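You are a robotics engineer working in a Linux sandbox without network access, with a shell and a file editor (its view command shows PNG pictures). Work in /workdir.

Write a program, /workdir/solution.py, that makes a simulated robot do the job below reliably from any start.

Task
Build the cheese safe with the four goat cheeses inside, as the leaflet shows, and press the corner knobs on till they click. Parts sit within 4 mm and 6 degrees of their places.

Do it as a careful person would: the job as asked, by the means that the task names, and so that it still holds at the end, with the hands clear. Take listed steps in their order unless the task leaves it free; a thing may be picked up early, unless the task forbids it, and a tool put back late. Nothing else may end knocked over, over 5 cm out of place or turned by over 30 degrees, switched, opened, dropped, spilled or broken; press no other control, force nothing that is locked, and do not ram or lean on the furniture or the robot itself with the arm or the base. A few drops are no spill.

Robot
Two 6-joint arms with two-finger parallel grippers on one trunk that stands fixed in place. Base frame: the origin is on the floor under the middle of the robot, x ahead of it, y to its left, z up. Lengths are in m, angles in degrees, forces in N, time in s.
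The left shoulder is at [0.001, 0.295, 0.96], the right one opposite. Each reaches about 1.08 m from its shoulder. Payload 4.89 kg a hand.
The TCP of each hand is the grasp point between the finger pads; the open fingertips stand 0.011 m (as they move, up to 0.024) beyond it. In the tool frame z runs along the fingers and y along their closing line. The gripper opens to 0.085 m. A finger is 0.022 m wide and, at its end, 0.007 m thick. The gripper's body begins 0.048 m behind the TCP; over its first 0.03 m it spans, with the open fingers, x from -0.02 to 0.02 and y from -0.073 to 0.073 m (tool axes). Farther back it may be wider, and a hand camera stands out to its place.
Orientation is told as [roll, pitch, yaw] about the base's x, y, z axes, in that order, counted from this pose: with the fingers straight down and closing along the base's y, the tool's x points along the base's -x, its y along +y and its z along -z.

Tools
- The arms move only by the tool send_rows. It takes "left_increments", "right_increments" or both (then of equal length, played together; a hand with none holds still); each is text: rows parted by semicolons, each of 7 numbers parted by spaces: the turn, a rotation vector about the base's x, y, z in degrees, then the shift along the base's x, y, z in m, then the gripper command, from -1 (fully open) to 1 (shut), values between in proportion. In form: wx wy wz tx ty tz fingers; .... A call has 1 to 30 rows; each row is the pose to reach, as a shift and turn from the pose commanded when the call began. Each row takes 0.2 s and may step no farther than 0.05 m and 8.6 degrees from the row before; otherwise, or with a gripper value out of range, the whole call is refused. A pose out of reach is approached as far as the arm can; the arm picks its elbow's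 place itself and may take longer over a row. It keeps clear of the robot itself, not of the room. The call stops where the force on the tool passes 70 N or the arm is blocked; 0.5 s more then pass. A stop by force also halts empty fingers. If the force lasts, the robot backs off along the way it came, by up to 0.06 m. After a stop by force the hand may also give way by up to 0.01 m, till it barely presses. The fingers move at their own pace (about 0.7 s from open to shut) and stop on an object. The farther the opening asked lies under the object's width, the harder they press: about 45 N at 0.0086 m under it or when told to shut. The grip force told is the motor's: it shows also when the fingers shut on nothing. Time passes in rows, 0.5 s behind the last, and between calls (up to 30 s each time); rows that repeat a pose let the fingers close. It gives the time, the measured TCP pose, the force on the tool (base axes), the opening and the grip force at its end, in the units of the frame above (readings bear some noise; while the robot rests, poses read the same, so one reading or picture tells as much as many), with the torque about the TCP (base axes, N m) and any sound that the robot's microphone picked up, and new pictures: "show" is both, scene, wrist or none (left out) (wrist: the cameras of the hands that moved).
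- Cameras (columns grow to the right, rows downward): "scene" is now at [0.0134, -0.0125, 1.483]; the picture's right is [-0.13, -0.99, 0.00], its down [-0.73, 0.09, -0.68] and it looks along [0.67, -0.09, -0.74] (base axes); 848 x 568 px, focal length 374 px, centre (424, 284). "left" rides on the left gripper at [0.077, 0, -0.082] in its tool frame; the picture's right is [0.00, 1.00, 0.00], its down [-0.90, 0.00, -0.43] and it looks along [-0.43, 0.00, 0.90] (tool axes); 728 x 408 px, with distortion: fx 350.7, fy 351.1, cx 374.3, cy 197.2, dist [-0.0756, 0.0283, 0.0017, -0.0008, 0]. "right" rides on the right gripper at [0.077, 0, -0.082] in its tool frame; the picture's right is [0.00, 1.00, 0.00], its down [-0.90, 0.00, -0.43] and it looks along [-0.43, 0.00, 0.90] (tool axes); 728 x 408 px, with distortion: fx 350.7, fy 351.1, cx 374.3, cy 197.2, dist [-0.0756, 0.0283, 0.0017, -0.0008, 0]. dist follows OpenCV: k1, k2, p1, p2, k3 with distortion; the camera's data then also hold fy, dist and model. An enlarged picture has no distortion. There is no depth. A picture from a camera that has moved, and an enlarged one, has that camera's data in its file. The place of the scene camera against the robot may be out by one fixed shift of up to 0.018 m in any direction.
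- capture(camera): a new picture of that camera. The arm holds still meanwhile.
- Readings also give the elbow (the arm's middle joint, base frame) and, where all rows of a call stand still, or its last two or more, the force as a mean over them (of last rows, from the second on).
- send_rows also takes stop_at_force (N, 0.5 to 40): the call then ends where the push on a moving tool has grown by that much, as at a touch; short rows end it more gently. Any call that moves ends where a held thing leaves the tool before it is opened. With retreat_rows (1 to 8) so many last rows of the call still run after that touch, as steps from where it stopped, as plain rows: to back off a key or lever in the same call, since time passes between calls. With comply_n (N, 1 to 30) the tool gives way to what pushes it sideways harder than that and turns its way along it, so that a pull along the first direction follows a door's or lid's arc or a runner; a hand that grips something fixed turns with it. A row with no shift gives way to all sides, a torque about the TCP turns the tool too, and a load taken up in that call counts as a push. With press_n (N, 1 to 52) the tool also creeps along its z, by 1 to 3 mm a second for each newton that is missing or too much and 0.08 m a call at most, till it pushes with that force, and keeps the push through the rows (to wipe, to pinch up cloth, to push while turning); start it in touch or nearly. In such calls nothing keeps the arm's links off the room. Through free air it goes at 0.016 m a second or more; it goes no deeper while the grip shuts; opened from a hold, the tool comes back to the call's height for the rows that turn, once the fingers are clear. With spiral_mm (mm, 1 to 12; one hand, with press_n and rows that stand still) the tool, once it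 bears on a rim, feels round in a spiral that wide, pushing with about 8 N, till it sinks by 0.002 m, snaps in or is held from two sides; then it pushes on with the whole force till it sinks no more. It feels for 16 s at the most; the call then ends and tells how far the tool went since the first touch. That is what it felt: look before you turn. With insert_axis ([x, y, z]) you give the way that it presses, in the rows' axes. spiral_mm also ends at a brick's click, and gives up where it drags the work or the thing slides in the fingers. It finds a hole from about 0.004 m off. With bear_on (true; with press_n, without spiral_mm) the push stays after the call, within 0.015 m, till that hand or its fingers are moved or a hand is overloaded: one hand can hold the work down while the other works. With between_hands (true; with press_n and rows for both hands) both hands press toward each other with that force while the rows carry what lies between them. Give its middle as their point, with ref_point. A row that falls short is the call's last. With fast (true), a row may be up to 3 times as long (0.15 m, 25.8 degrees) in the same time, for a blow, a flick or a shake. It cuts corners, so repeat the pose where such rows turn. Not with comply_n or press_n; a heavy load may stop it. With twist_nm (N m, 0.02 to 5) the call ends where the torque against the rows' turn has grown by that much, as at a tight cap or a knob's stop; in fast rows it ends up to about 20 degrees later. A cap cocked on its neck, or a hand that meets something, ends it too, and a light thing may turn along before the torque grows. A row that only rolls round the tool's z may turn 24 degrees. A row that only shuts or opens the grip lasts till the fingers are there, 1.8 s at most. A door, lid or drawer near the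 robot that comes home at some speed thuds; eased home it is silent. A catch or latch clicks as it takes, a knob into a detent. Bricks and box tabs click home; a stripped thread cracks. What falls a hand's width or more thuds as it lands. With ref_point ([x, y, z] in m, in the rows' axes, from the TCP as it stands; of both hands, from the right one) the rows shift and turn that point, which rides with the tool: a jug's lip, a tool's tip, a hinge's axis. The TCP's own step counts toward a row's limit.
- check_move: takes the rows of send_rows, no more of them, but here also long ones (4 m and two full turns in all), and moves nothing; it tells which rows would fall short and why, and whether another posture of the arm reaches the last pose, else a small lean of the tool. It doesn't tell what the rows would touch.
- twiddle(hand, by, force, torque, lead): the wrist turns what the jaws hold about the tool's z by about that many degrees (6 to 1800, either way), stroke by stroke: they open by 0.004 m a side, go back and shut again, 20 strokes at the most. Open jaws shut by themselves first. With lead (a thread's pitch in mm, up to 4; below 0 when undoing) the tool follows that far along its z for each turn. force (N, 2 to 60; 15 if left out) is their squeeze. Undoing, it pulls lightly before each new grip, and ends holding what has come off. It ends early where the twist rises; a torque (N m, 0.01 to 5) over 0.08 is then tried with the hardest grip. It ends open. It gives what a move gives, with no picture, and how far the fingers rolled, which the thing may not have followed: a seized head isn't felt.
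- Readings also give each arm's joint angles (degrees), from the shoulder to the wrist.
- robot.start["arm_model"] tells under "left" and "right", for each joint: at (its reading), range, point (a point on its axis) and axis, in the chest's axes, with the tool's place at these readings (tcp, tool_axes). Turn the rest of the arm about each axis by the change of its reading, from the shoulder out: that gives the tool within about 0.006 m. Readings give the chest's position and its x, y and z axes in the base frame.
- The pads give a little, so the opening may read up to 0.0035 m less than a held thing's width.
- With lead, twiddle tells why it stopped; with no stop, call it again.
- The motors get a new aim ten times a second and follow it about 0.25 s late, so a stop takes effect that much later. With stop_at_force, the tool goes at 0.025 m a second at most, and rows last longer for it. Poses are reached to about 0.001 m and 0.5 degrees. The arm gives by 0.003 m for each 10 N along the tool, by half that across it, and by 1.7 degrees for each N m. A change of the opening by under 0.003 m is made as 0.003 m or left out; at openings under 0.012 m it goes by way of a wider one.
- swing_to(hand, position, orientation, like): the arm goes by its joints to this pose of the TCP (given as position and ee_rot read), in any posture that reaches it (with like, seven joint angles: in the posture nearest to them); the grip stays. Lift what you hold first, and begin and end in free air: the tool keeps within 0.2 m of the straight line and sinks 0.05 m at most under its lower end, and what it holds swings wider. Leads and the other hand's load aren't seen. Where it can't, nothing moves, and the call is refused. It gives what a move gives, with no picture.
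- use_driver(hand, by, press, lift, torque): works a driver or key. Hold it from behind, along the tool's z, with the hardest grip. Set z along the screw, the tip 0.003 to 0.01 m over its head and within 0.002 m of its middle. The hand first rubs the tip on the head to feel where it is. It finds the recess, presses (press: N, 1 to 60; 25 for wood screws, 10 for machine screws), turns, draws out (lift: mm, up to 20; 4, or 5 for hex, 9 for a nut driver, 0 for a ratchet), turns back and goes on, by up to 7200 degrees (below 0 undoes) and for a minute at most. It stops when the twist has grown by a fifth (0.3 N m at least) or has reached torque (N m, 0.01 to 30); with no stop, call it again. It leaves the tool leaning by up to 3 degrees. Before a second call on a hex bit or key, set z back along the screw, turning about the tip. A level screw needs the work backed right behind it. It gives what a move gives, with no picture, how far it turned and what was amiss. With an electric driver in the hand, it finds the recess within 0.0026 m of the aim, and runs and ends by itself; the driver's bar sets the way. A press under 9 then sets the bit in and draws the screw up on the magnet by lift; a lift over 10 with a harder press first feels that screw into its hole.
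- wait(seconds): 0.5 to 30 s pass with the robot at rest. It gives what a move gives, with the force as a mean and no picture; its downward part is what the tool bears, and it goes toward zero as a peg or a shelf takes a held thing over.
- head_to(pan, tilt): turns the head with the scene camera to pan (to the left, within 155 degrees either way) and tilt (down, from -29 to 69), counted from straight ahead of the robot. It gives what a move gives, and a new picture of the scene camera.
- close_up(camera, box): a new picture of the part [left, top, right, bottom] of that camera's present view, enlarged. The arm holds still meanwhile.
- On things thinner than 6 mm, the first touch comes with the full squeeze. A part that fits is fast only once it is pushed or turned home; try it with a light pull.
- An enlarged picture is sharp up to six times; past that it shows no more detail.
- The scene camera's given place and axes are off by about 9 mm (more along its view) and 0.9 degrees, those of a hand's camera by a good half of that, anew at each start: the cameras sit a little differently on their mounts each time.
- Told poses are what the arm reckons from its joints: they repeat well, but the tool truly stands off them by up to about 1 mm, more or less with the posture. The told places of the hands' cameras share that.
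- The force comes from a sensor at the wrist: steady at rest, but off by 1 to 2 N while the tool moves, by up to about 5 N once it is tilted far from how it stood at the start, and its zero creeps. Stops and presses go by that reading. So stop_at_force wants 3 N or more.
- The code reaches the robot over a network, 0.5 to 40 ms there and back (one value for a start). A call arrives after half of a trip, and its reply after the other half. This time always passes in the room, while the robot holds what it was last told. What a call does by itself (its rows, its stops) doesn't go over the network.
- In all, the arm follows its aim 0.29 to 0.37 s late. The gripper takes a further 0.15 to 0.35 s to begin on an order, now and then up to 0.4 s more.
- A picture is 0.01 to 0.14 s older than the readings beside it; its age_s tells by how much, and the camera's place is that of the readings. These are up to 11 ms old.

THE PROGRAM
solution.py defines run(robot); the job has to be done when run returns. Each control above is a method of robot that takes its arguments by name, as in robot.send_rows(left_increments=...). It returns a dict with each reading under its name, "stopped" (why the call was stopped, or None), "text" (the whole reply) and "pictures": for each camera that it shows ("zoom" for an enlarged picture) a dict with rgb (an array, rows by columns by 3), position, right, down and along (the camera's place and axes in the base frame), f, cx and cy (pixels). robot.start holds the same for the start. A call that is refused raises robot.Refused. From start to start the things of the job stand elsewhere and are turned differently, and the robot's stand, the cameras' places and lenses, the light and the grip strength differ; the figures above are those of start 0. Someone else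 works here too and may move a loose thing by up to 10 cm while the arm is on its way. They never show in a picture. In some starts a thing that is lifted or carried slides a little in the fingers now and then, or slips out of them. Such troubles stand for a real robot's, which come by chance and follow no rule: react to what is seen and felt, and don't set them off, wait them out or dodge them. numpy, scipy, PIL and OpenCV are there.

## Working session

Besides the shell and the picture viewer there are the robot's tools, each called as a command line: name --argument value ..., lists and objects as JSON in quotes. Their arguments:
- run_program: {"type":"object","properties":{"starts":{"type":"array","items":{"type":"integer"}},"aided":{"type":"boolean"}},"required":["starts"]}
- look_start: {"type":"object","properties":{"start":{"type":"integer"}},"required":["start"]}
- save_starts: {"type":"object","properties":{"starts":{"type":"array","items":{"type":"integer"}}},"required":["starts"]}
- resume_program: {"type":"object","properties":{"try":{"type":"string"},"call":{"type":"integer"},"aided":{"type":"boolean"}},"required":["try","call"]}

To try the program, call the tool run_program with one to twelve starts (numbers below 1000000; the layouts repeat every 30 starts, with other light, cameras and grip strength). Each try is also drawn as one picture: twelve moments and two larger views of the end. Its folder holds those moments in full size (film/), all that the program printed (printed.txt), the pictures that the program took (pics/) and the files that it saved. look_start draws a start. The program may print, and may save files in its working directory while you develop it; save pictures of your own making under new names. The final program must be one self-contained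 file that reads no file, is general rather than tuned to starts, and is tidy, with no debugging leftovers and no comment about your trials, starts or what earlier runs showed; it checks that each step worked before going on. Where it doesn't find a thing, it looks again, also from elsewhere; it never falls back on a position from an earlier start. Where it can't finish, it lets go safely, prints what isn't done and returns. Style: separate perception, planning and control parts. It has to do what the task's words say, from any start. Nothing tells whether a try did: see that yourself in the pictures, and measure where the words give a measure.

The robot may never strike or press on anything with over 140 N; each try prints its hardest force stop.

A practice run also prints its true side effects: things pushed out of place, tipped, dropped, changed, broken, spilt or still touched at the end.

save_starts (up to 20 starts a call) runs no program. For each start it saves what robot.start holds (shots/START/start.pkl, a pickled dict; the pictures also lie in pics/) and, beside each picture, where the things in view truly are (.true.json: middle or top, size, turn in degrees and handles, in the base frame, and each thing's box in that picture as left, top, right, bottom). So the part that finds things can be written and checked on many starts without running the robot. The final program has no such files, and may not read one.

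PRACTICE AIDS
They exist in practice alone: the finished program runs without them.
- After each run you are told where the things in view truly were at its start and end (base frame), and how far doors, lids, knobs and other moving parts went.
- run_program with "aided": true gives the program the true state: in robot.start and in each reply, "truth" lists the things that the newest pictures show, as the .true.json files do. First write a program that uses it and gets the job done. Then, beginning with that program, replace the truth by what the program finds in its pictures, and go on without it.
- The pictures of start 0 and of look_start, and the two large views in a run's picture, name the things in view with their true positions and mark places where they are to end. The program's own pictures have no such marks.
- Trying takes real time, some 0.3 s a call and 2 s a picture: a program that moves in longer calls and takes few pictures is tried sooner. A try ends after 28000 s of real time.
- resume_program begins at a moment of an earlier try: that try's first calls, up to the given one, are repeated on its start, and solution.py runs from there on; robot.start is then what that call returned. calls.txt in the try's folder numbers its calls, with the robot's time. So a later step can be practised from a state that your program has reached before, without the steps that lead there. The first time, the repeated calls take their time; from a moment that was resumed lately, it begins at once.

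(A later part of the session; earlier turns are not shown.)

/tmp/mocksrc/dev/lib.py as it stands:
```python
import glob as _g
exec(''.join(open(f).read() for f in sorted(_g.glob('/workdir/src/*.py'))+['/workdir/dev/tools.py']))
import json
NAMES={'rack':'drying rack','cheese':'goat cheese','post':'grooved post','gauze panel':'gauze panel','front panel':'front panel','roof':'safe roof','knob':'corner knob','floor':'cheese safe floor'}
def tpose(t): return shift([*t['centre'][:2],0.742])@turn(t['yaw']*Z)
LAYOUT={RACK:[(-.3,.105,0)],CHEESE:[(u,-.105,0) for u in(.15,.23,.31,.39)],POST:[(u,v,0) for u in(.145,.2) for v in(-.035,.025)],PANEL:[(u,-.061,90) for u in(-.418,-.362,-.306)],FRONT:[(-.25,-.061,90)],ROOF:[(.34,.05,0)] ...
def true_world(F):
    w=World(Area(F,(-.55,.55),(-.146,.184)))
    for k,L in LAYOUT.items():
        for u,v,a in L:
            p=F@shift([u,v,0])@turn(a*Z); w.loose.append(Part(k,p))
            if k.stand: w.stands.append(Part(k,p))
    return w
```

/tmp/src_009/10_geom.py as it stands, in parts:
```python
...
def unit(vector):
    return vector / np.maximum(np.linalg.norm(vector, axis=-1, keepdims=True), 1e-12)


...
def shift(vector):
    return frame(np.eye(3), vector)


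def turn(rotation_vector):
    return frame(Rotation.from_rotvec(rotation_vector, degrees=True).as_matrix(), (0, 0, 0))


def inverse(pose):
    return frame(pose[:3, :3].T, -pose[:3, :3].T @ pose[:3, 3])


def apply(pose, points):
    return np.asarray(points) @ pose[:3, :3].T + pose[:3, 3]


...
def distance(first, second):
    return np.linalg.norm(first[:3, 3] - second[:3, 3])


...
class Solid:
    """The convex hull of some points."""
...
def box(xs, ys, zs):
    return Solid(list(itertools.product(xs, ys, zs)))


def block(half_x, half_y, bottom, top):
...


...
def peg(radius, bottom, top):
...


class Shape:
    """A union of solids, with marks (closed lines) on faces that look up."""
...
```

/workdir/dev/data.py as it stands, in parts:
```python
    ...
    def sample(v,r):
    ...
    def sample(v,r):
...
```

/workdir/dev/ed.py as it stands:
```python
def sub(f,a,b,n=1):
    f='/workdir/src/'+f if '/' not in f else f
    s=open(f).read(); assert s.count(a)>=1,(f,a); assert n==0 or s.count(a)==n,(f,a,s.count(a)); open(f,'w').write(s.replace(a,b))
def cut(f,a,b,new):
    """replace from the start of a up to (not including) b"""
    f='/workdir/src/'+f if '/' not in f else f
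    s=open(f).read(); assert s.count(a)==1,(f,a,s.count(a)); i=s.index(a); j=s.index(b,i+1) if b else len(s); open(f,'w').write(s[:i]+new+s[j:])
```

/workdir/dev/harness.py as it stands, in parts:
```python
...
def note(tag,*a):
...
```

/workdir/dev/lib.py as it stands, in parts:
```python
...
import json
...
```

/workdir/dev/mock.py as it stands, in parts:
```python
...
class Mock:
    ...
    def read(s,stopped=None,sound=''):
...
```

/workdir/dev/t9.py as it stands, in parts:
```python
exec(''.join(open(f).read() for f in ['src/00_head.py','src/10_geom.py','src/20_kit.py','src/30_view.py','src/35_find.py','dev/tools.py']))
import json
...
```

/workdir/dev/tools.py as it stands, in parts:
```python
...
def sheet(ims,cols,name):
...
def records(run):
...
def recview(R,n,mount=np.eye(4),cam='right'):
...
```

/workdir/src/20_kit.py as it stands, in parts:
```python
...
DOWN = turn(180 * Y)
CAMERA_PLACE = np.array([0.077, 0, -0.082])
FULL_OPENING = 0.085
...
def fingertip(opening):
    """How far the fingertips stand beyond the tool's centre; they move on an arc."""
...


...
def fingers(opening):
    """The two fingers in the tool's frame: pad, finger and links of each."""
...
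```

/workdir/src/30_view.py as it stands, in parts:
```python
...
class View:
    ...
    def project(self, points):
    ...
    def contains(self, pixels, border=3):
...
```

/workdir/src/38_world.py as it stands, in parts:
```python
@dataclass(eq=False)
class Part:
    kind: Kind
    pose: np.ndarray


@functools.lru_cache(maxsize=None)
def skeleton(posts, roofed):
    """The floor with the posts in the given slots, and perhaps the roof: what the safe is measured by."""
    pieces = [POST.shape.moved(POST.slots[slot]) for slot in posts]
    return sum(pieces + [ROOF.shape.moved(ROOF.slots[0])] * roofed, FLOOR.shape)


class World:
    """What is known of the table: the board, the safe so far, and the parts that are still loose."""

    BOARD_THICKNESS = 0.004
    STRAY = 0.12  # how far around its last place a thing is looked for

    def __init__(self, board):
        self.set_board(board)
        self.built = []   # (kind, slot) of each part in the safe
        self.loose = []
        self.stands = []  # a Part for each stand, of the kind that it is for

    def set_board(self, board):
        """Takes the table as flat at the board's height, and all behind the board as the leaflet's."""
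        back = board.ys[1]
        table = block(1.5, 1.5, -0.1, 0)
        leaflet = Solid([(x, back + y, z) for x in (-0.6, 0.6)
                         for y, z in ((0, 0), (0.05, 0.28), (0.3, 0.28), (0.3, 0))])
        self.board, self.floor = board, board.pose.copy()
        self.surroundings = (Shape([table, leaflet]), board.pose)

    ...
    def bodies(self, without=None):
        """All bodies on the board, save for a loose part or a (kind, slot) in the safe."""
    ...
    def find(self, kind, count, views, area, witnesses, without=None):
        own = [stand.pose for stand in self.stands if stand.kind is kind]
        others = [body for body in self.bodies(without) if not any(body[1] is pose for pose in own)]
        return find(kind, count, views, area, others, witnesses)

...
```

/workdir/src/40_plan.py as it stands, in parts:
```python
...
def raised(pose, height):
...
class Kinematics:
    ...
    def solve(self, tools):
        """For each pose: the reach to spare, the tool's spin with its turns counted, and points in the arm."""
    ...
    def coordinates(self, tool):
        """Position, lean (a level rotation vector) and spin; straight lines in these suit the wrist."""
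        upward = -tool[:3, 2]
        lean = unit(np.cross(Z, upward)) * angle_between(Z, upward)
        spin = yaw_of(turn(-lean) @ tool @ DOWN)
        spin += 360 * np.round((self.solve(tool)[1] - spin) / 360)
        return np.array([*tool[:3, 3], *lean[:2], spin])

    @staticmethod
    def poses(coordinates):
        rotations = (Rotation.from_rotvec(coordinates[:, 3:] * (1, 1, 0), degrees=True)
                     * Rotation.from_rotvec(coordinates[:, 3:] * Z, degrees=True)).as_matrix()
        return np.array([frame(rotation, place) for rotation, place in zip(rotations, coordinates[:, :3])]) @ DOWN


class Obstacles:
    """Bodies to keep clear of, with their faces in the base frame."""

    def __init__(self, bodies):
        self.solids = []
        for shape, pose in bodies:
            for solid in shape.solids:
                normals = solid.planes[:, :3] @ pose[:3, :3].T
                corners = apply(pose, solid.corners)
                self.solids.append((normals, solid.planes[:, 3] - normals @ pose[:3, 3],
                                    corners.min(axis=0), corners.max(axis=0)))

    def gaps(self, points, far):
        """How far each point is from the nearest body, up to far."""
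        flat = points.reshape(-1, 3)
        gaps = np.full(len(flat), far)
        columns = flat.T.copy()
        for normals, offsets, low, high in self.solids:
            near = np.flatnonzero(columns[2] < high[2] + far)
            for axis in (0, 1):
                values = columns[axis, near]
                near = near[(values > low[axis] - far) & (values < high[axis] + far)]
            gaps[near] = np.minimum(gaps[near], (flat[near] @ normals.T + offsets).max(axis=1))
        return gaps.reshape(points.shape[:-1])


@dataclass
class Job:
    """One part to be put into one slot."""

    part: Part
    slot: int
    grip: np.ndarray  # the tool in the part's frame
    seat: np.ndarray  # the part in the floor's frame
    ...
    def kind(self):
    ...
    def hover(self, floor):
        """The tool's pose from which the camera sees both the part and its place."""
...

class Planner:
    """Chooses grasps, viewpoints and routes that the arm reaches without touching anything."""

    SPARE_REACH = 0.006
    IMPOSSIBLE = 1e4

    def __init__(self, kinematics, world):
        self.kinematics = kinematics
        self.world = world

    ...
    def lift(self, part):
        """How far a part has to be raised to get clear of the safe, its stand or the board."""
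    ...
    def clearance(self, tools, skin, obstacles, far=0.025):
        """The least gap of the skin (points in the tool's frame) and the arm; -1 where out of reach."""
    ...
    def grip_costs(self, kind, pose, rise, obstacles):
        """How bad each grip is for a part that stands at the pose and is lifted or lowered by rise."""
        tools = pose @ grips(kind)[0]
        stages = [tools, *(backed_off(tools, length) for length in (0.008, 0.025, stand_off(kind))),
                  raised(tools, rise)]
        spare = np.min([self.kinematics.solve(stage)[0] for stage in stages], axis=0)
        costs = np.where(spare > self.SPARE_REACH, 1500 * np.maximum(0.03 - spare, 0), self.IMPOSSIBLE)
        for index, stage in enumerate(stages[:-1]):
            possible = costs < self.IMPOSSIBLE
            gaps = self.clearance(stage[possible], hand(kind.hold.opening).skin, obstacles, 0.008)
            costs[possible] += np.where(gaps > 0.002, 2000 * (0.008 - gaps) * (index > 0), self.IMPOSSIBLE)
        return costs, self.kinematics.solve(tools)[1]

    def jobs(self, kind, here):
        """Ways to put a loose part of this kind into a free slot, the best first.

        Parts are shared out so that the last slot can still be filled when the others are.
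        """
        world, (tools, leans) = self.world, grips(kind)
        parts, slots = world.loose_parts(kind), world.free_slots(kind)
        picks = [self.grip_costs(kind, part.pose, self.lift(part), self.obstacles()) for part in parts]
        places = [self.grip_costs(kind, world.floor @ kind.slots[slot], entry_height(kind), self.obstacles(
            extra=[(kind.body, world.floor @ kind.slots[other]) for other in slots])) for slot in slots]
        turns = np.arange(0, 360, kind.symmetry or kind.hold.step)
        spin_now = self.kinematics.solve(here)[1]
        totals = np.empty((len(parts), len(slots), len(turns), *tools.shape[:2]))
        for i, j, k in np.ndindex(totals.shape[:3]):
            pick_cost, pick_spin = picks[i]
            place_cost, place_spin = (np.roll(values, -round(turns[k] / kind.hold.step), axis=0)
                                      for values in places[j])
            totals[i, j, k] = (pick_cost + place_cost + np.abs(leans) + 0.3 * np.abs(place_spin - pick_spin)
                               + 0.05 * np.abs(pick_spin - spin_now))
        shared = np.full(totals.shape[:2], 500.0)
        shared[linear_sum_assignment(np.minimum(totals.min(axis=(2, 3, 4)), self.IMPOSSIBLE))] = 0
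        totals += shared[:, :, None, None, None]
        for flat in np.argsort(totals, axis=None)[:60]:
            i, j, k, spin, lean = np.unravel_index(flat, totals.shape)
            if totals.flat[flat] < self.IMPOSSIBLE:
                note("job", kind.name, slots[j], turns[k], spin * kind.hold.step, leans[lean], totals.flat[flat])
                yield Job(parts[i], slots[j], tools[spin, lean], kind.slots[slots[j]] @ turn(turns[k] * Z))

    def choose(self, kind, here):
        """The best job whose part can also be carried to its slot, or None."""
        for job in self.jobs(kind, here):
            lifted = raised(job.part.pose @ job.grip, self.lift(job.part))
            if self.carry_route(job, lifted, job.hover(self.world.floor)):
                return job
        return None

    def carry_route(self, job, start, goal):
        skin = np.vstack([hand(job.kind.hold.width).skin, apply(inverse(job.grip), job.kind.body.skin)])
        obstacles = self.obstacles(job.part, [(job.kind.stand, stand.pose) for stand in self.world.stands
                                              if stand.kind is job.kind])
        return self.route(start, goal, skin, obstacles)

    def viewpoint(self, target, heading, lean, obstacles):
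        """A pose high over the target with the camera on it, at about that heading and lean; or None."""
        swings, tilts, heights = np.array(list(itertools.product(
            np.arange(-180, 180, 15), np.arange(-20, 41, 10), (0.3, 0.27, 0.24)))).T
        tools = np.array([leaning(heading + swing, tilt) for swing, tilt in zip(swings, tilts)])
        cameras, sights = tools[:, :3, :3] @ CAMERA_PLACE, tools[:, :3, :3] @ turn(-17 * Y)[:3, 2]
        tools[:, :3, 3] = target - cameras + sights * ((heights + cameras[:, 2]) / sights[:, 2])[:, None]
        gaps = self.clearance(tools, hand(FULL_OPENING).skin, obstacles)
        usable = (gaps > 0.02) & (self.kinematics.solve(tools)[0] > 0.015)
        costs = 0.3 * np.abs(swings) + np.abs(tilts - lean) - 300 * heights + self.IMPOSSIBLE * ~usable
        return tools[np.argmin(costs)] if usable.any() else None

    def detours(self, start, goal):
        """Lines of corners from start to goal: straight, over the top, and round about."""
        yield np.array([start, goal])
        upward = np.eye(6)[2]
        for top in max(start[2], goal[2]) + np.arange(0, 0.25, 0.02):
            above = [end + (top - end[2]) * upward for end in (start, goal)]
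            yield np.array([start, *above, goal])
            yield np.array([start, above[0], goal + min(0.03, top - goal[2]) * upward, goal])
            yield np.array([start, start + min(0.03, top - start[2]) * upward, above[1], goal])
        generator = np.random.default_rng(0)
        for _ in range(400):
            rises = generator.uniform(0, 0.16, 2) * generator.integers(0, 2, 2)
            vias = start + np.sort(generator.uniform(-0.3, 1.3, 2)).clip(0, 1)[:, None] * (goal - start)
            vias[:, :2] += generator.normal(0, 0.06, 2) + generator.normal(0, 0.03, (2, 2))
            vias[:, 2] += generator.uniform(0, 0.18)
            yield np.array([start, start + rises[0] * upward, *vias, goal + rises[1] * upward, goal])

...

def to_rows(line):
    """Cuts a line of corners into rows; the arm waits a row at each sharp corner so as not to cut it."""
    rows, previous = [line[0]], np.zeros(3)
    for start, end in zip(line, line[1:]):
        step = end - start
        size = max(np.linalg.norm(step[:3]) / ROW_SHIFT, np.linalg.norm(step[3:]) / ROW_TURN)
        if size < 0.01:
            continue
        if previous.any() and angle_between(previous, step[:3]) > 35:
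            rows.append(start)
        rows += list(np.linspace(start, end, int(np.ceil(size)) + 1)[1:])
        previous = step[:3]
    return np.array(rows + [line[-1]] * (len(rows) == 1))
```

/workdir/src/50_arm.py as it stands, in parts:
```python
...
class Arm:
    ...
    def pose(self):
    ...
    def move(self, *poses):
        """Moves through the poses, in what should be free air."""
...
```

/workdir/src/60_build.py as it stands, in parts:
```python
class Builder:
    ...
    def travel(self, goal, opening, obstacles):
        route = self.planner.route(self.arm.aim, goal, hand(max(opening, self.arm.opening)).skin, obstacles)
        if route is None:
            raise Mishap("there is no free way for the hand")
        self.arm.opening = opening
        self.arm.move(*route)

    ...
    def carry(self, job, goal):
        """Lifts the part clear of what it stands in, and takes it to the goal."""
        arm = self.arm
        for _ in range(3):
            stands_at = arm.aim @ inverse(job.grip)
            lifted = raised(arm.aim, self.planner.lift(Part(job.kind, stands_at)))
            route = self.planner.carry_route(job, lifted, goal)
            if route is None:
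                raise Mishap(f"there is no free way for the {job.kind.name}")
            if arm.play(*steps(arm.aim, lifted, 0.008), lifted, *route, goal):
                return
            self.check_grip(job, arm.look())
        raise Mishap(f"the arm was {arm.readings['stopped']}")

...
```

View /workdir/view/a.png

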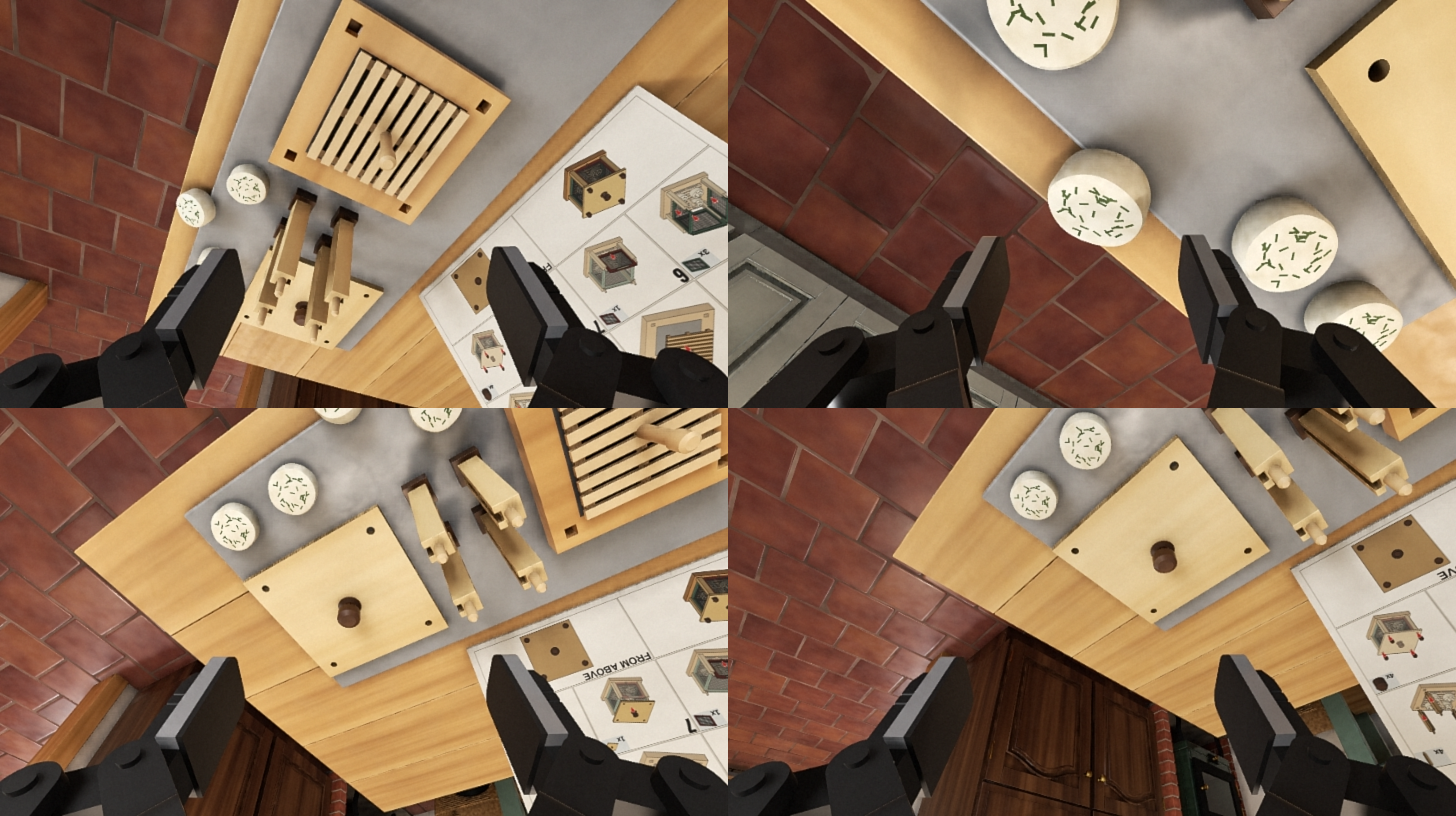

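```bash
cd /workdir; cp -r src /workdir/dev/src_012; cat dev/mock.py | head -150; cat dev/events.py
```

```text
"""A crude offline stand-in for the robot (flat rendering, no dynamics), to shake out logic errors."""
import sys,os,glob,json,pickle
exec(''.join(open(f).read() for f in sorted(glob.glob('/workdir/src/*.py')))+open('/workdir/dev/harness.py').read()+"\n_RESUME=''\n")
LAYOUT={RACK:[(-.3,.105,0)],CHEESE:[(u,-.105,0) for u in(.15,.23,.31,.39)],POST:[(u,v,0) for u in(.145,.2) for v in(-.035,.025)],PANEL:[(u,-.061,90) for u in(-.418,-.362,-.306)],FRONT:[(-.25,-.061,90)],ROOF:[(.34,.05,0)],KNOB:[(u,v,0) for u in(-.14,-.195) for v in(-.107,-.047)]}
COL={FLOOR:(215,150,70),RACK:(215,180,120),CHEESE:(225,225,210),POST:(220,185,110),PANEL:(50,110,85),FRONT:(150,40,35),ROOF:(220,190,115),KNOB:(70,38,25)}
DARK=(60,35,25)
def painted(k):
    out=[(s,COL[k]) for s in k.shape.solids]
    if k is ROOF: out=[out[0]]+[(s,DARK) for s,c in out[1:]]
    if k is FRONT: out[-2]=(out[-2][0],(220,215,190)); out[-1]=(out[-1][0],(200,160,60))
    for i,m in enumerate(m for m in k.shape.marks if len(m)>2): out.append((Solid(np.vstack([m+[0,0,1e-4],m-[0,0,1e-3]])),(50,55,60) if k is FLOOR and i==0 else DARK))
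    return out
PAINT={k:painted(k) for k in COL}
class Mock:
    class Refused(Exception): pass
    def __init__(s,n,events=()):
        s.st=st=pickle.load(open(f'/workdir/shots/{n}/start.pkl','rb')); s.rng=np.random.default_rng(n); s.events=list(events); s.n=0
        t=[t for t in json.load(open(f'/workdir/shots/{n}/pics/000_scene.true.json'))['things'] if 'floor' in t['name']][0]
        s.F=F=shift([*t['centre'][:2],0.742])@turn(t['yaw']*Z); s.floor=Part(FLOOR,F)
        s.parts=[Part(k,F@shift([u,v,0])@turn(a*Z)) for k,L in LAYOUT.items() for u,v,a in L]
        s.static=[(block(.7,.32,-.05,-.004),(200,140,70),F@shift([0,.1,0])),(box((-.46,.46),(-.146,.184),(-.004,0)),(125,128,135),F)]
        s.static+=[(so,DARK,p.pose) for p in s.parts if p.kind.stand for so in p.kind.stand.solids]
        s.tool={h:frame(Rotation.from_euler('xyz',st[h+'_ee_rot'],degrees=True).as_matrix(),st[h+'_position'])@DOWN for h in('left','right')}
        s.w=0.085; s.f=0; s.held=None; s.t=0; s.err=np.eye(4); s.clicked=set()
        s.cam=inverse(s.tool['right'])@View(st['pictures']['right']).told; s.cam[:3,3]=CAMERA_PLACE
        s.mount=shift(s.rng.normal(0,.003,3))@turn(s.rng.normal(0,.3,3)); s.smount=shift(s.rng.normal(0,.005,3))@turn(s.rng.normal(0,.5,3))
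        s.start={**st,**s.read()}; s.rays={}
    def read(s,stopped=None,sound=''):
        r=dict(t=s.t,stopped=stopped,text=sound,pictures={})
        for h in s.tool:
            T=s.tool[h]@(s.err if h=='right' else np.eye(4))
            r[h+'_position']=list(T[:3,3].round(4).tolist()); r[h+'_ee_rot']=Rotation.from_matrix((T@DOWN)[:3,:3]).as_euler('xyz',degrees=True).round(1).tolist()
            r[h+'_ft_force']=[0,0,0]; r[h+'_moment']=[0,0,0]; r[h+'_gripper_width']=round(s.w,4) if h=='right' else .085; r[h+'_gripper_force']=s.f
        r['truth']=[dict(name=_NAMES[p.kind.name],centre=apply(p.pose,p.kind.height/2*Z),yaw=yaw_of(p.pose),tilt=round(angle_between(p.pose[:3,2],Z))) for p in [s.floor,*s.parts]]
        return r
    def render(s,pic,told,mount,extra):
        v=View({**pic,'position':told[:3,3],'right':told[:3,0],'down':told[:3,1],'along':told[:3,2]},mount); W,H=v.size
        if W not in s.rays:
            xy=(np.dstack(np.meshgrid(np.arange(W),np.arange(H)))-v.middle)/v.focal
            if v.distortion is not None: xy=cv2.undistortPoints(xy.reshape(-1,1,2),np.eye(3),np.array(v.distortion,float)).reshape(H,W,2)
            s.rays[W]=np.dstack([xy,np.ones((H,W))]).astype(np.float32)
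        R=s.rays[W]; im=np.zeros((H,W,3),np.float32)+(110,60,50); dep=np.full((H,W),9.,np.float32)
        for so,col,T in s.static+[(so,c,p.pose) for p in [s.floor,*s.parts] for so,c in PAINT[p.kind]]+extra:
            L=inverse(v.pose)@T; c=apply(L,so.corners)
            if c[:,2].max()<0.01: continue
            if c[:,2].min()<0.02: x0,y0,x1,y1=0,0,W,H
            else: px=v.pixels(c); m=3+0.04*np.ptp(px,axis=0).max(); x0,y0=np.maximum(px.min(0)-m,0).astype(int); x1,y1=np.minimum(px.max(0)+m,(W,H)).astype(int)
            if x1<=x0 or y1<=y0: continue
            n=(so.planes[:,:3]@L[:3,:3].T).astype(np.float32); d=(so.planes[:,3]-n@L[:3,3]).astype(np.float32)
            rate=R[y0:y1,x0:x1]@n.T; rate[np.abs(rate)<1e-9]=1e-9; t=-d/rate
            en=np.where(rate<0,t,-1); k=en.argmax(-1); en=en.max(-1); hit=(en<np.where(rate>0,t,9).min(-1))&(en>0)&(en<dep[y0:y1,x0:x1])
            sh=0.68+0.32*(so.planes[:,:3]@T[:3,:3].T)@unit(np.array([-.45,.2,.87]))
            dep[y0:y1,x0:x1][hit]=en[hit]; im[y0:y1,x0:x1][hit]=sh[k[hit]][:,None]*col
        im=cv2.GaussianBlur(im,(0,0),0.8)+s.rng.normal(0,1.5,im.shape)
        return {**pic,'rgb':im.clip(0,255).astype(np.uint8),'position':told[:3,3],'right':told[:3,0],'down':told[:3,1],'along':told[:3,2]}
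    def tick(s):
        s.n+=1
        for e in list(s.events):
            if e(s): s.events.remove(e)
    def capture(s,camera):
        s.tick(); pic=s.st['pictures'][camera]; T=s.tool['right']@s.err
        p=s.render(pic,View(pic).told,s.smount,[]) if camera=='scene' else s.render(pic,T@s.cam,s.mount,[(so,(30,30,30),T) for so in fingers(round(s.w,3)).solids[1:3]+fingers(round(s.w,3)).solids[4:]]+[(so,(30,30,30) if i%2==0 else (130,130,130),T@shift((0,np.sign(so.centre[1])*(s.w-.085)/2,fingertip(s.w)-fingertip(.085)))) for i,so in enumerate(open_pads().solids)])
        return dict(stopped=None,text='',pictures={camera:p},truth=s.read()['truth'])
    def head_to(s,pan,tilt): return s.capture('scene')
    def wait(s,seconds): return s.read()
    def support(s,p):
        """The height at which the part comes to rest where it is, and the slot's pose if it's over one."""
        k=p.kind
        for sl in k.slots:
            for a in np.arange(0,360,k.symmetry) if k.symmetry else [yaw_of(inverse(s.floor.pose@sl)@p.pose)]:
                S=s.floor.pose@sl@turn(a*Z); low=k.body.corners[k.body.corners[:,2]<1e-4]
                miss=np.linalg.norm((apply(S,low)-apply(p.pose,low))[:,:2],axis=1).max()
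                if miss<0.0018 or (not k.travel and miss<0.01): return S[2,3],(S if k.travel else None)
                if miss<0.01: return S[2,3]+k.travel,None
        inside=np.abs(apply(inverse(s.floor.pose),p.pose[:3,3])[:2]).max()<0.095
        return 0.742+(max(0.03,*[q.pose[2,3]-.742+.01 for q in s.parts if q.kind in(RACK,ROOF) and q is not p and distance(q.pose,s.floor.pose)<.16]+[0]) if inside else 0),None
    def send_rows(s,left_increments=None,right_increments=None,**kw):
        s.tick(); h='left' if left_increments else 'right'; rows=np.array([[float(x) for x in r.split()] for r in (left_increments or right_increments).split(';')])
        A=prev=s.tool[h]; assert len(rows)<=30 and np.abs(rows[:,6]).max()<=1; stopped=None; sound=''
        for r in rows:
            B=displaced(A,r[:3],r[3:6]); a,d=difference(prev,B)
            if np.linalg.norm(a)>8.6 or np.linalg.norm(d)>0.05: raise s.Refused('row too long')
            prev=B
        s.t+=0.2*len(rows)+0.7
        if h=='left': s.tool[h]=B; return s.read()
        if np.abs(rows[:,:6]).max()>1e-4: s.err=shift(s.rng.normal(0,.0002,3))@turn(s.rng.normal(0,.1,3))
        want=(1-rows[-1,6])/2*.085
        if s.held and want>s.held[0].kind.hold.width+.001: s.drop()
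        for r in rows:
            B=displaced(A,r[:3],r[3:6]); T=B@s.err
            if s.held:
                p,G=s.held; old=p.pose; p.pose=T@inverse(G); z,S=s.support(p); sinking=p.pose[2,3]<old[2,3]-0.001 and np.linalg.norm((p.pose-old)[:2,3])<0.004
                if p.kind is KNOB and S is not None and id(p) not in s.clicked and sinking and p.pose[2,3]<z+0.003:
                    if kw.get('stop_at_force',70)<15: z+=0.003
                    else: s.clicked.add(id(p)); sound='heard: snap'
                if p.pose[2,3]<z-0.0005 and sinking:
                    B=raised(B,z-p.pose[2,3]); p.pose=raised(p.pose,z-p.pose[2,3]); stopped='stopped: the force on the tool changed'
            s.tool[h]=B; T=B@s.err
            pts=apply(T,hand(round(max(s.w,want),3)).skin)
            for q in [s.floor,*s.parts]:
                if not(s.held and q is s.held[0]) and q.kind.body.gap(apply(inverse(q.pose),pts)).min()<-0.001: print('MOCK: hand touches',q.kind.name,'call',s.n)
            if stopped: break
        if not s.held:
            s.w=want; s.f=0 if want>0.001 else 45
            for p in s.parts:
                c=apply(inverse(T)@p.pose,p.kind.hold.height*Z)
                if want<p.kind.hold.width and np.linalg.norm(c)<0.027 and abs(c[1])<0.012:
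                    p.pose=shift(-c[1]*T[:3,1])@p.pose; s.held=(p,inverse(p.pose)@T); s.w=p.kind.hold.width; s.f=6 if want else 45
        return s.read(stopped,sound)
    def drop(s):
        p=s.held[0]; s.held=None; z,S=s.support(p); hz=p.pose[2,3]
        p.pose=levelled(p.pose) if S is None else S.copy(); p.pose[2,3]=hz if p.kind is KNOB and S is not None and id(p) not in s.clicked and hz<z+.011 else z
    def report(s):
        bad=[]
        for p in s.parts:
            d=min(distance(p.pose,s.floor.pose@sl) for sl in p.kind.slots)
            if d>0.003: bad.append((p.kind.name,round(d,3)))
        print('MOCK RESULT',bad or 'all in place','clicks',len(s.clicked))
if __name__=='__main__':
    os.makedirs('/tmp/mock/'+sys.argv[1],exist_ok=True); os.chdir('/tmp/mock/'+sys.argv[1]); ev=[]
    if len(sys.argv)>2: exec(open('/workdir/dev/events.py').read()); ev=eval(sys.argv[2])
    m=Mock(int(sys.argv[1]),ev); run(m); m.report()
def part_near(m,kind,k=0):
    return sorted((p for p in m.parts if p.kind is kind),key=lambda p:distance(p.pose,m.tool['right']))[k]
def move(kind,d,yaw=0,k=0,within=0.12):
    """moves the k-th nearest part of a kind (floor-frame shift d) once the hand is near it"""
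    def e(m):
        if m.held or m.w>0.08 or abs(m.w-kind.hold.opening)>0.001: return False
        p=part_near(m,kind,k); q=part_near(m,kind,0)
        if distance(q.pose,m.tool['right'])>within or distance(q.pose,m.floor.pose)<0.11 or distance(p.pose,m.floor.pose)<0.11: return False
        p.pose=shift(m.F[:3,:2]@d)@p.pose@turn(yaw*Z); print('EVENT moved',kind.name,m.n); return True
    return e
def slide(kind,dz,swing=0,dx=0):
    def e(m):
        if not(m.held and m.held[0].kind is kind and m.held[0].pose[2,3]>0.77): return False
        p,G=m.held; c=shift(kind.hold.height*Z); T=m.tool['right']@m.err
        new=shift(T[:3,0]*dx-Z*dz)@(p.pose@c)@frame(Rotation.from_rotvec(swing*(p.pose[:3,:3].T@T[:3,1]),degrees=True).as_matrix(),(0,0,0))@inverse(c)
        p.pose=new; m.held=(p,inverse(new)@T); print('EVENT slid',kind.name,m.n); return True
    return e
def drop(kind,where,yaw=0,z=0):
    def e(m):
        if not(m.held and m.held[0].kind is kind and m.held[0].pose[2,3]>0.77): return False
        p=m.held[0]; m.held=None; m.w=0.0 if not kind.hold.squeeze else .047; m.f=45*(not kind.hold.squeeze); p.pose=m.F@shift([*where,z])@turn(yaw*Z); print('EVENT dropped',kind.name,m.n); return True
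    return e
def move_safe(kind,d,yaw=0):
    def e(m):
        if not(m.held and m.held[0].kind is kind): return False
        D=shift(m.F[:3,:2]@d)@m.floor.pose@turn(yaw*Z)@inverse(m.floor.pose)
        for p in m.parts:
            if p is not m.held[0] and np.abs(apply(inverse(m.floor.pose),p.pose[:3,3])[:2]).max()<0.095: p.pose=D@p.pose
        m.floor.pose=D@m.floor.pose; print('EVENT moved safe',m.n); return True
    return e
```

```bash
cd /workdir; export OMP_NUM_THREADS=1 OPENBLAS_NUM_THREADS=1; cat > dev/f3.py <<'EOF'
exec(open('/workdir/dev/data.py').read())
ims=[]
for run in ['012_start%d'%n for n in (322,323,325,327,329,332)]:
    R,c=records(run); st=c[min(c)]; F=st['floor']
    idx=[i for i,e in enumerate(R) if e[0]=='capture' and e[1]['camera']=='right'][:7]
    vs=[recview(R,i,st['mount']) for i in idx]
    T=F@shift(-0.012*Z); xs=np.arange(-.7,.7,.001); ys=np.arange(-.28,.25,.001)[::-1]
    P=apply(T,np.dstack([*np.meshgrid(xs,ys),np.zeros((len(ys),len(xs)))]))
    acc=np.zeros(P.shape,np.float32); best=np.zeros(P.shape[:2])
    for v in vs:
        m=v.sample(v.uncovered,P)*v.contains(v.project(P)); d=unit(v.pose[:3,3]-P)[...,2]*(m>0.99)
        im=v.sample(v.rgb,P); acc[d>best]=im[d>best]; best=np.maximum(best,d)
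    im=acc.astype(np.uint8).copy()
    for y in (-.146,-.17,-.2): cv2.line(im,(0,int((0.25-y)*1000)),(1400,int((0.25-y)*1000)),(255,0,255),1)
    ims.append(cv2.resize(im,None,fx=.65,fy=.65,interpolation=cv2.INTER_AREA))
sheet(ims,2,'/workdir/view/a.png')
EOF
python dev/f3.py
```

```text
(no output)
```

View /workdir/view/a.png

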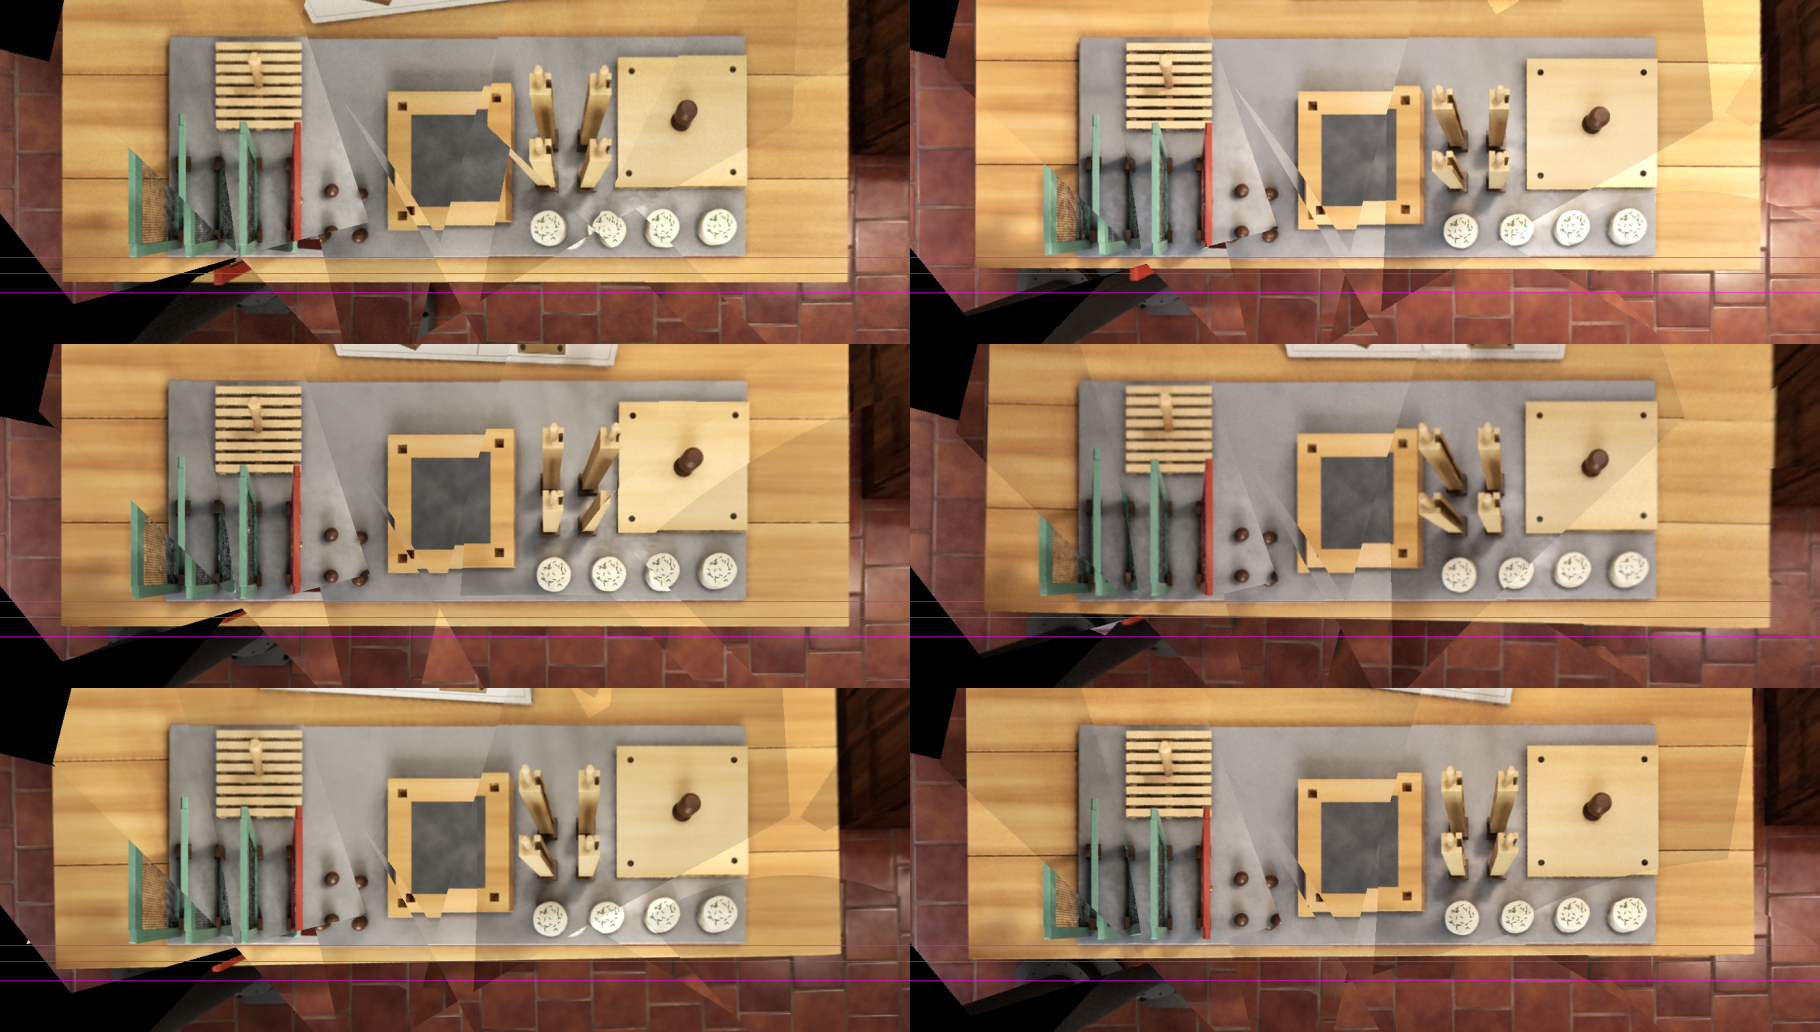

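```bash
cd /workdir; cat > /tmp/e.py <<'EOF'
exec(open('/workdir/dev/ed.py').read())
# hand model
cut('20_kit.py','@functools.lru_cache(maxsize=None)\ndef hand(opening):',None,'''@functools.lru_cache(maxsize=None)
def hand(opening):
    """The whole hand in the tool's frame: fingers, their outer links, palm, body and camera."""
    tip, inner, spread = fingertip(opening), opening / 2, opening / FULL_OPENING
    knuckle_y, knuckle_z = 0.064 + 0.009 * np.sqrt(spread), -0.064 - 0.024 * spread
    link = ((inner + 0.031, tip - 0.047), (knuckle_y, knuckle_z + 0.004), (knuckle_y, knuckle_z - 0.006),
            (0.03, -0.092), (0.02, -0.06))
    links = [Solid([(x, side * y, z) for x in (-0.022, 0.022) for y, z in link]) for side in (-1, 1)]
    camera = apply(shift(CAMERA_PLACE) @ turn(-25.4 * Y), block(0.022, 0.026, -0.032, 0.004).corners)
    return fingers(opening) + Shape([*links, block(0.022, 0.04, -0.08, -0.048), peg(0.04, -0.15, -0.075),
                                     Solid(camera)])

''')
# own stands
sub('38_world.py','''        own = [stand.pose for stand in self.stands if stand.kind is kind]
        others = [body for body in self.bodies(without) if not any(body[1] is pose for pose in own)]
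''','''        others = [(shape, pose) for shape, pose in self.bodies(without) if shape is not kind.stand]
''')
sub('38_world.py','BOARD_THICKNESS = 0.004','BOARD_THICKNESS = 0.012')
sub('38_world.py','''        """Takes the table as flat at the board's height, and all behind the board as the leaflet's."""
        back = board.ys[1]
        table = block(1.5, 1.5, -0.1, 0)
''','''        """Takes the table as endless, and all behind the board as the leaflet's."""
        back = board.ys[1]
        table = block(1.5, 1.5, -0.1, -self.BOARD_THICKNESS)
        slab = box(board.xs, board.ys, (-0.1, 0))
''')
sub('38_world.py','Shape([table, leaflet])','Shape([table, slab, leaflet])')
# planner
cut('40_plan.py','''        rotations = (Rotation.from_rotvec(coordinates[:, 3:] * (1, 1, 0), degrees=True)''','\n\nclass Obstacles','''        poses = np.tile(np.eye(4), (len(coordinates), 1, 1))
        poses[:, :3, :3] = (Rotation.from_rotvec(coordinates[:, 3:] * (1, 1, 0), degrees=True)
                            * Rotation.from_rotvec(coordinates[:, 3:] * Z, degrees=True)).as_matrix()
        poses[:, :3, 3] = coordinates[:, :3]
        return poses @ DOWN
''')
sub('40_plan.py','''        for index, stage in enumerate(stages[:-1]):
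            possible = costs < self.IMPOSSIBLE
            gaps = self.clearance(stage[possible], hand(kind.hold.opening).skin, obstacles, 0.008)
            costs[possible] += np.where(gaps > 0.002, 2000 * (0.008 - gaps) * (index > 0), self.IMPOSSIBLE)
''','''        for stage, wanted in zip(stages, (0.002, 0.008, 0.008, 0.016)):
            possible = costs < self.IMPOSSIBLE
            gaps = self.clearance(stage[possible], hand(kind.hold.opening).skin, obstacles, 0.016)
            costs[possible] += np.where(gaps > 0.002, 2000 * np.maximum(wanted - gaps, 0), self.IMPOSSIBLE)
''')
cut('40_plan.py','''        shared = np.full(totals.shape[:2], 500.0)''','''    def viewpoint(''','''        shared = np.full(totals.shape[:2], 500.0)
        shared[linear_sum_assignment(np.minimum(totals.min(axis=(2, 3, 4)), self.IMPOSSIBLE))] = 0
        shared += 50 * np.array([[distance(part.pose, world.floor)] for part in parts])
        totals += shared[:, :, None, None, None]
        offered = set()
        for flat in np.argsort(totals, axis=None)[:np.sum(totals < self.IMPOSSIBLE)]:
            i, j, k, spin, lean = np.unravel_index(flat, totals.shape)
            manner = i, j, spin * kind.hold.step // 45, (spin * kind.hold.step + turns[k]) % 360 // 90
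            if manner not in offered:
                offered.add(manner)
                note("job", kind.name, slots[j], turns[k], spin * kind.hold.step, leans[lean], totals.flat[flat])
                yield totals.flat[flat], Job(parts[i], slots[j], tools[spin, lean],
                                             kind.slots[slots[j]] @ turn(turns[k] * Z))

    def choose(self, kind, here):
        """The best job, counting the way to its slot, or None."""
        options = []
        for count, (cost, job) in enumerate(self.jobs(kind, here)):
            if count >= (6 if options else 20):
                break
            lifted = raised(job.part.pose @ job.grip, self.lift(job.part))
            route = self.carry_route(job, lifted, job.hover(self.world.floor))
            if route:
                options.append((cost + 2 * route.cost, job))
                note("option", route.cost, len(route.rows))
        return min(options, key=lambda option: option[0])[1] if options else None

    def carry_route(self, job, start, goal):
        body = apply(inverse(job.grip), job.kind.body.skin)
        obstacles = self.obstacles(job.part, [(job.kind.stand, stand.pose) for stand in self.world.stands
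                                              if stand.kind is job.kind])
        return self.route(start, goal, np.vstack([hand(job.kind.hold.width).skin, body]), obstacles,
                          inverse(job.grip)[:3, 3])

''')
cut('40_plan.py','''    def detours(self, start, goal):''','''def to_rows(line):''','''    @staticmethod
    def detours(start, goal):
        """Lines of corners from start to goal: straight, over the top, and round about."""
        yield np.array([start, goal])
        upward = np.eye(6)[2]
        for top in max(start[2], goal[2]) + np.arange(0, 0.25, 0.02):
            above = [end + (top - end[2]) * upward for end in (start, goal)]
            yield np.array([start, *above, goal])
            yield np.array([start, above[0], goal + min(0.03, top - goal[2]) * upward, goal])
            yield np.array([start, start + min(0.03, top - start[2]) * upward, above[1], goal])
            for share in np.arange(0.1, 0.9, 0.1):
                climb = above[0] + share * (above[1] - above[0])
                yield np.array([start, climb + (start[2] - top) * upward, climb, above[1], goal])
        generator = np.random.default_rng(0)
        for _ in range(500):
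            rises = generator.uniform(0, 0.16, 2) * generator.integers(0, 2, 2)
            vias = start + np.sort(generator.uniform(-0.3, 1.3, 2)).clip(0, 1)[:, None] * (goal - start)
            vias[:, :2] += generator.normal(0, 0.06, 2) + generator.normal(0, 0.03, (2, 2))
            vias[:, 2] += generator.uniform(0, 1) ** 2 * 0.18
            if generator.integers(2):
                vias[0, 2] = start[2] + rises[0]
            yield np.array([start, start + rises[0] * upward, *vias, goal + rises[1] * upward, goal])

    def exposure(self, tools, load):
        """The cost of carrying a load (a point in the tool's frame) high up, or where it could fall off the table."""
        board = self.world.board
        _, across, height = apply(inverse(board.pose), (tools @ (*load, 1))[:, :3]).T
        return np.sum(25 * height + 150 * np.maximum(board.ys[0] + 0.05 - across, 0))

    def route(self, start, goal, skin, obstacles, load=None):
        """A quick way from start to goal with room to spare, or None."""
        kinematics = self.kinematics
        ends = kinematics.coordinates(start), kinematics.coordinates(goal)
        end_gaps = self.clearance(np.array([start, goal]), skin, obstacles)

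        def effort(rows):
            return len(rows) + (0 if load is None else self.exposure(kinematics.poses(rows), load))

        def room(samples):
            gaps = self.clearance(kinematics.poses(samples), skin, obstacles)
            unavoidable = np.minimum(*(gap + 0.25 * np.linalg.norm(samples[:, :3] - end[:3], axis=1)
                                       for gap, end in zip(end_gaps, ends)))
            return np.min(gaps[gaps < unavoidable - 0.001], initial=0.025)

        best = None
        for base, rows in sorted(((effort(rows), rows) for rows in map(to_rows, self.detours(*ends))),
                                 key=lambda pair: pair[0]):
            if best and base > best.cost:
                break
            steps = np.arange(0.25, len(rows) - 0.99, 0.25)
            samples = np.column_stack([np.interp(steps, np.arange(len(rows)), column) for column in rows.T])
            if kinematics.solve(kinematics.poses(samples))[0].min() < self.SPARE_REACH:
                continue
            for stride in (11, 3, 1):
                least = room(samples[stride // 2::stride])
                cost = base + 1000 * (0.025 - least)
                if least < 0.005 or best and cost > best.cost:
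                    break
            else:
                best = Route(list(kinematics.poses(rows[1:])), cost)
        return best


''')
sub('40_plan.py','''class Planner:
''','''@dataclass
class Route:
    rows: list  # the tool's poses
    cost: float


class Planner:
''')
sub('60_build.py','self.arm.move(*route)','self.arm.move(*route.rows)')
sub('60_build.py','lifted, *route, goal)','lifted, *route.rows, goal)')
EOF
python /tmp/e.py; sed -n 1,60p dev/p1.py; ls dev/p*.py
```

```text
exec(open('dev/lib.py').read())
for s in map(int,sys.argv[1:]):
    st=loadpic(f'shots/{s}/start.pkl'); F=[tpose(t) for t in json.load(open(f'shots/{s}/pics/000_scene.true.json'))['things'] if 'floor' in t['name']][0]
    w=true_world(F); K=Kinematics(st,'right'); P=Planner(K,w); here=raised(F,0.25)@leaning(90,0); tot=0
    print('start',s,F[:3,3])
    for kind in LEAFLET_STEPS:
        while w.free_slots(kind):
            t0=time.time(); NOTES.clear(); j=P.choose(kind,here)
            if j is None: print('  NO JOB',kind.name,NOTES[:3]); break
            jn=[n for n in NOTES if n[0]=='job']; r2=NOTES[-1]
            g=j.part.pose@j.grip; pre=backed_off(g,stand_off(kind))
            r=P.route(here,pre,hand(kind.hold.opening).skin,P.obstacles()); r1=NOTES[-1] if r else None
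            pl=F@j.seat@j.grip
            print('  %-6s %.1fs'%(kind.name[:6],time.time()-t0),(inverse(F)@j.part.pose)[:2,3],'n%d slot %d turn %d spin %d lean %d cost %.0f'%(len(jn),*jn[-1][2:]),'yaw %.0f->%.0f'%(K.solve(g)[1],K.solve(pl)[1]),'spare %.3f %.3f'%(K.solve(g)[0],K.solve(raised(pl,entry_height(kind)))[0]),r1 and r1[1:],r2[1:])
            tot+=(r1[1] if r1 else 0)+r2[1]
            w.loose.remove(j.part); w.built.append((kind,j.slot)); here=backed_off(pl,stand_off(kind))
    print('rows',tot)
dev/p1.py
dev/p2.py
dev/patch_survey.py
```

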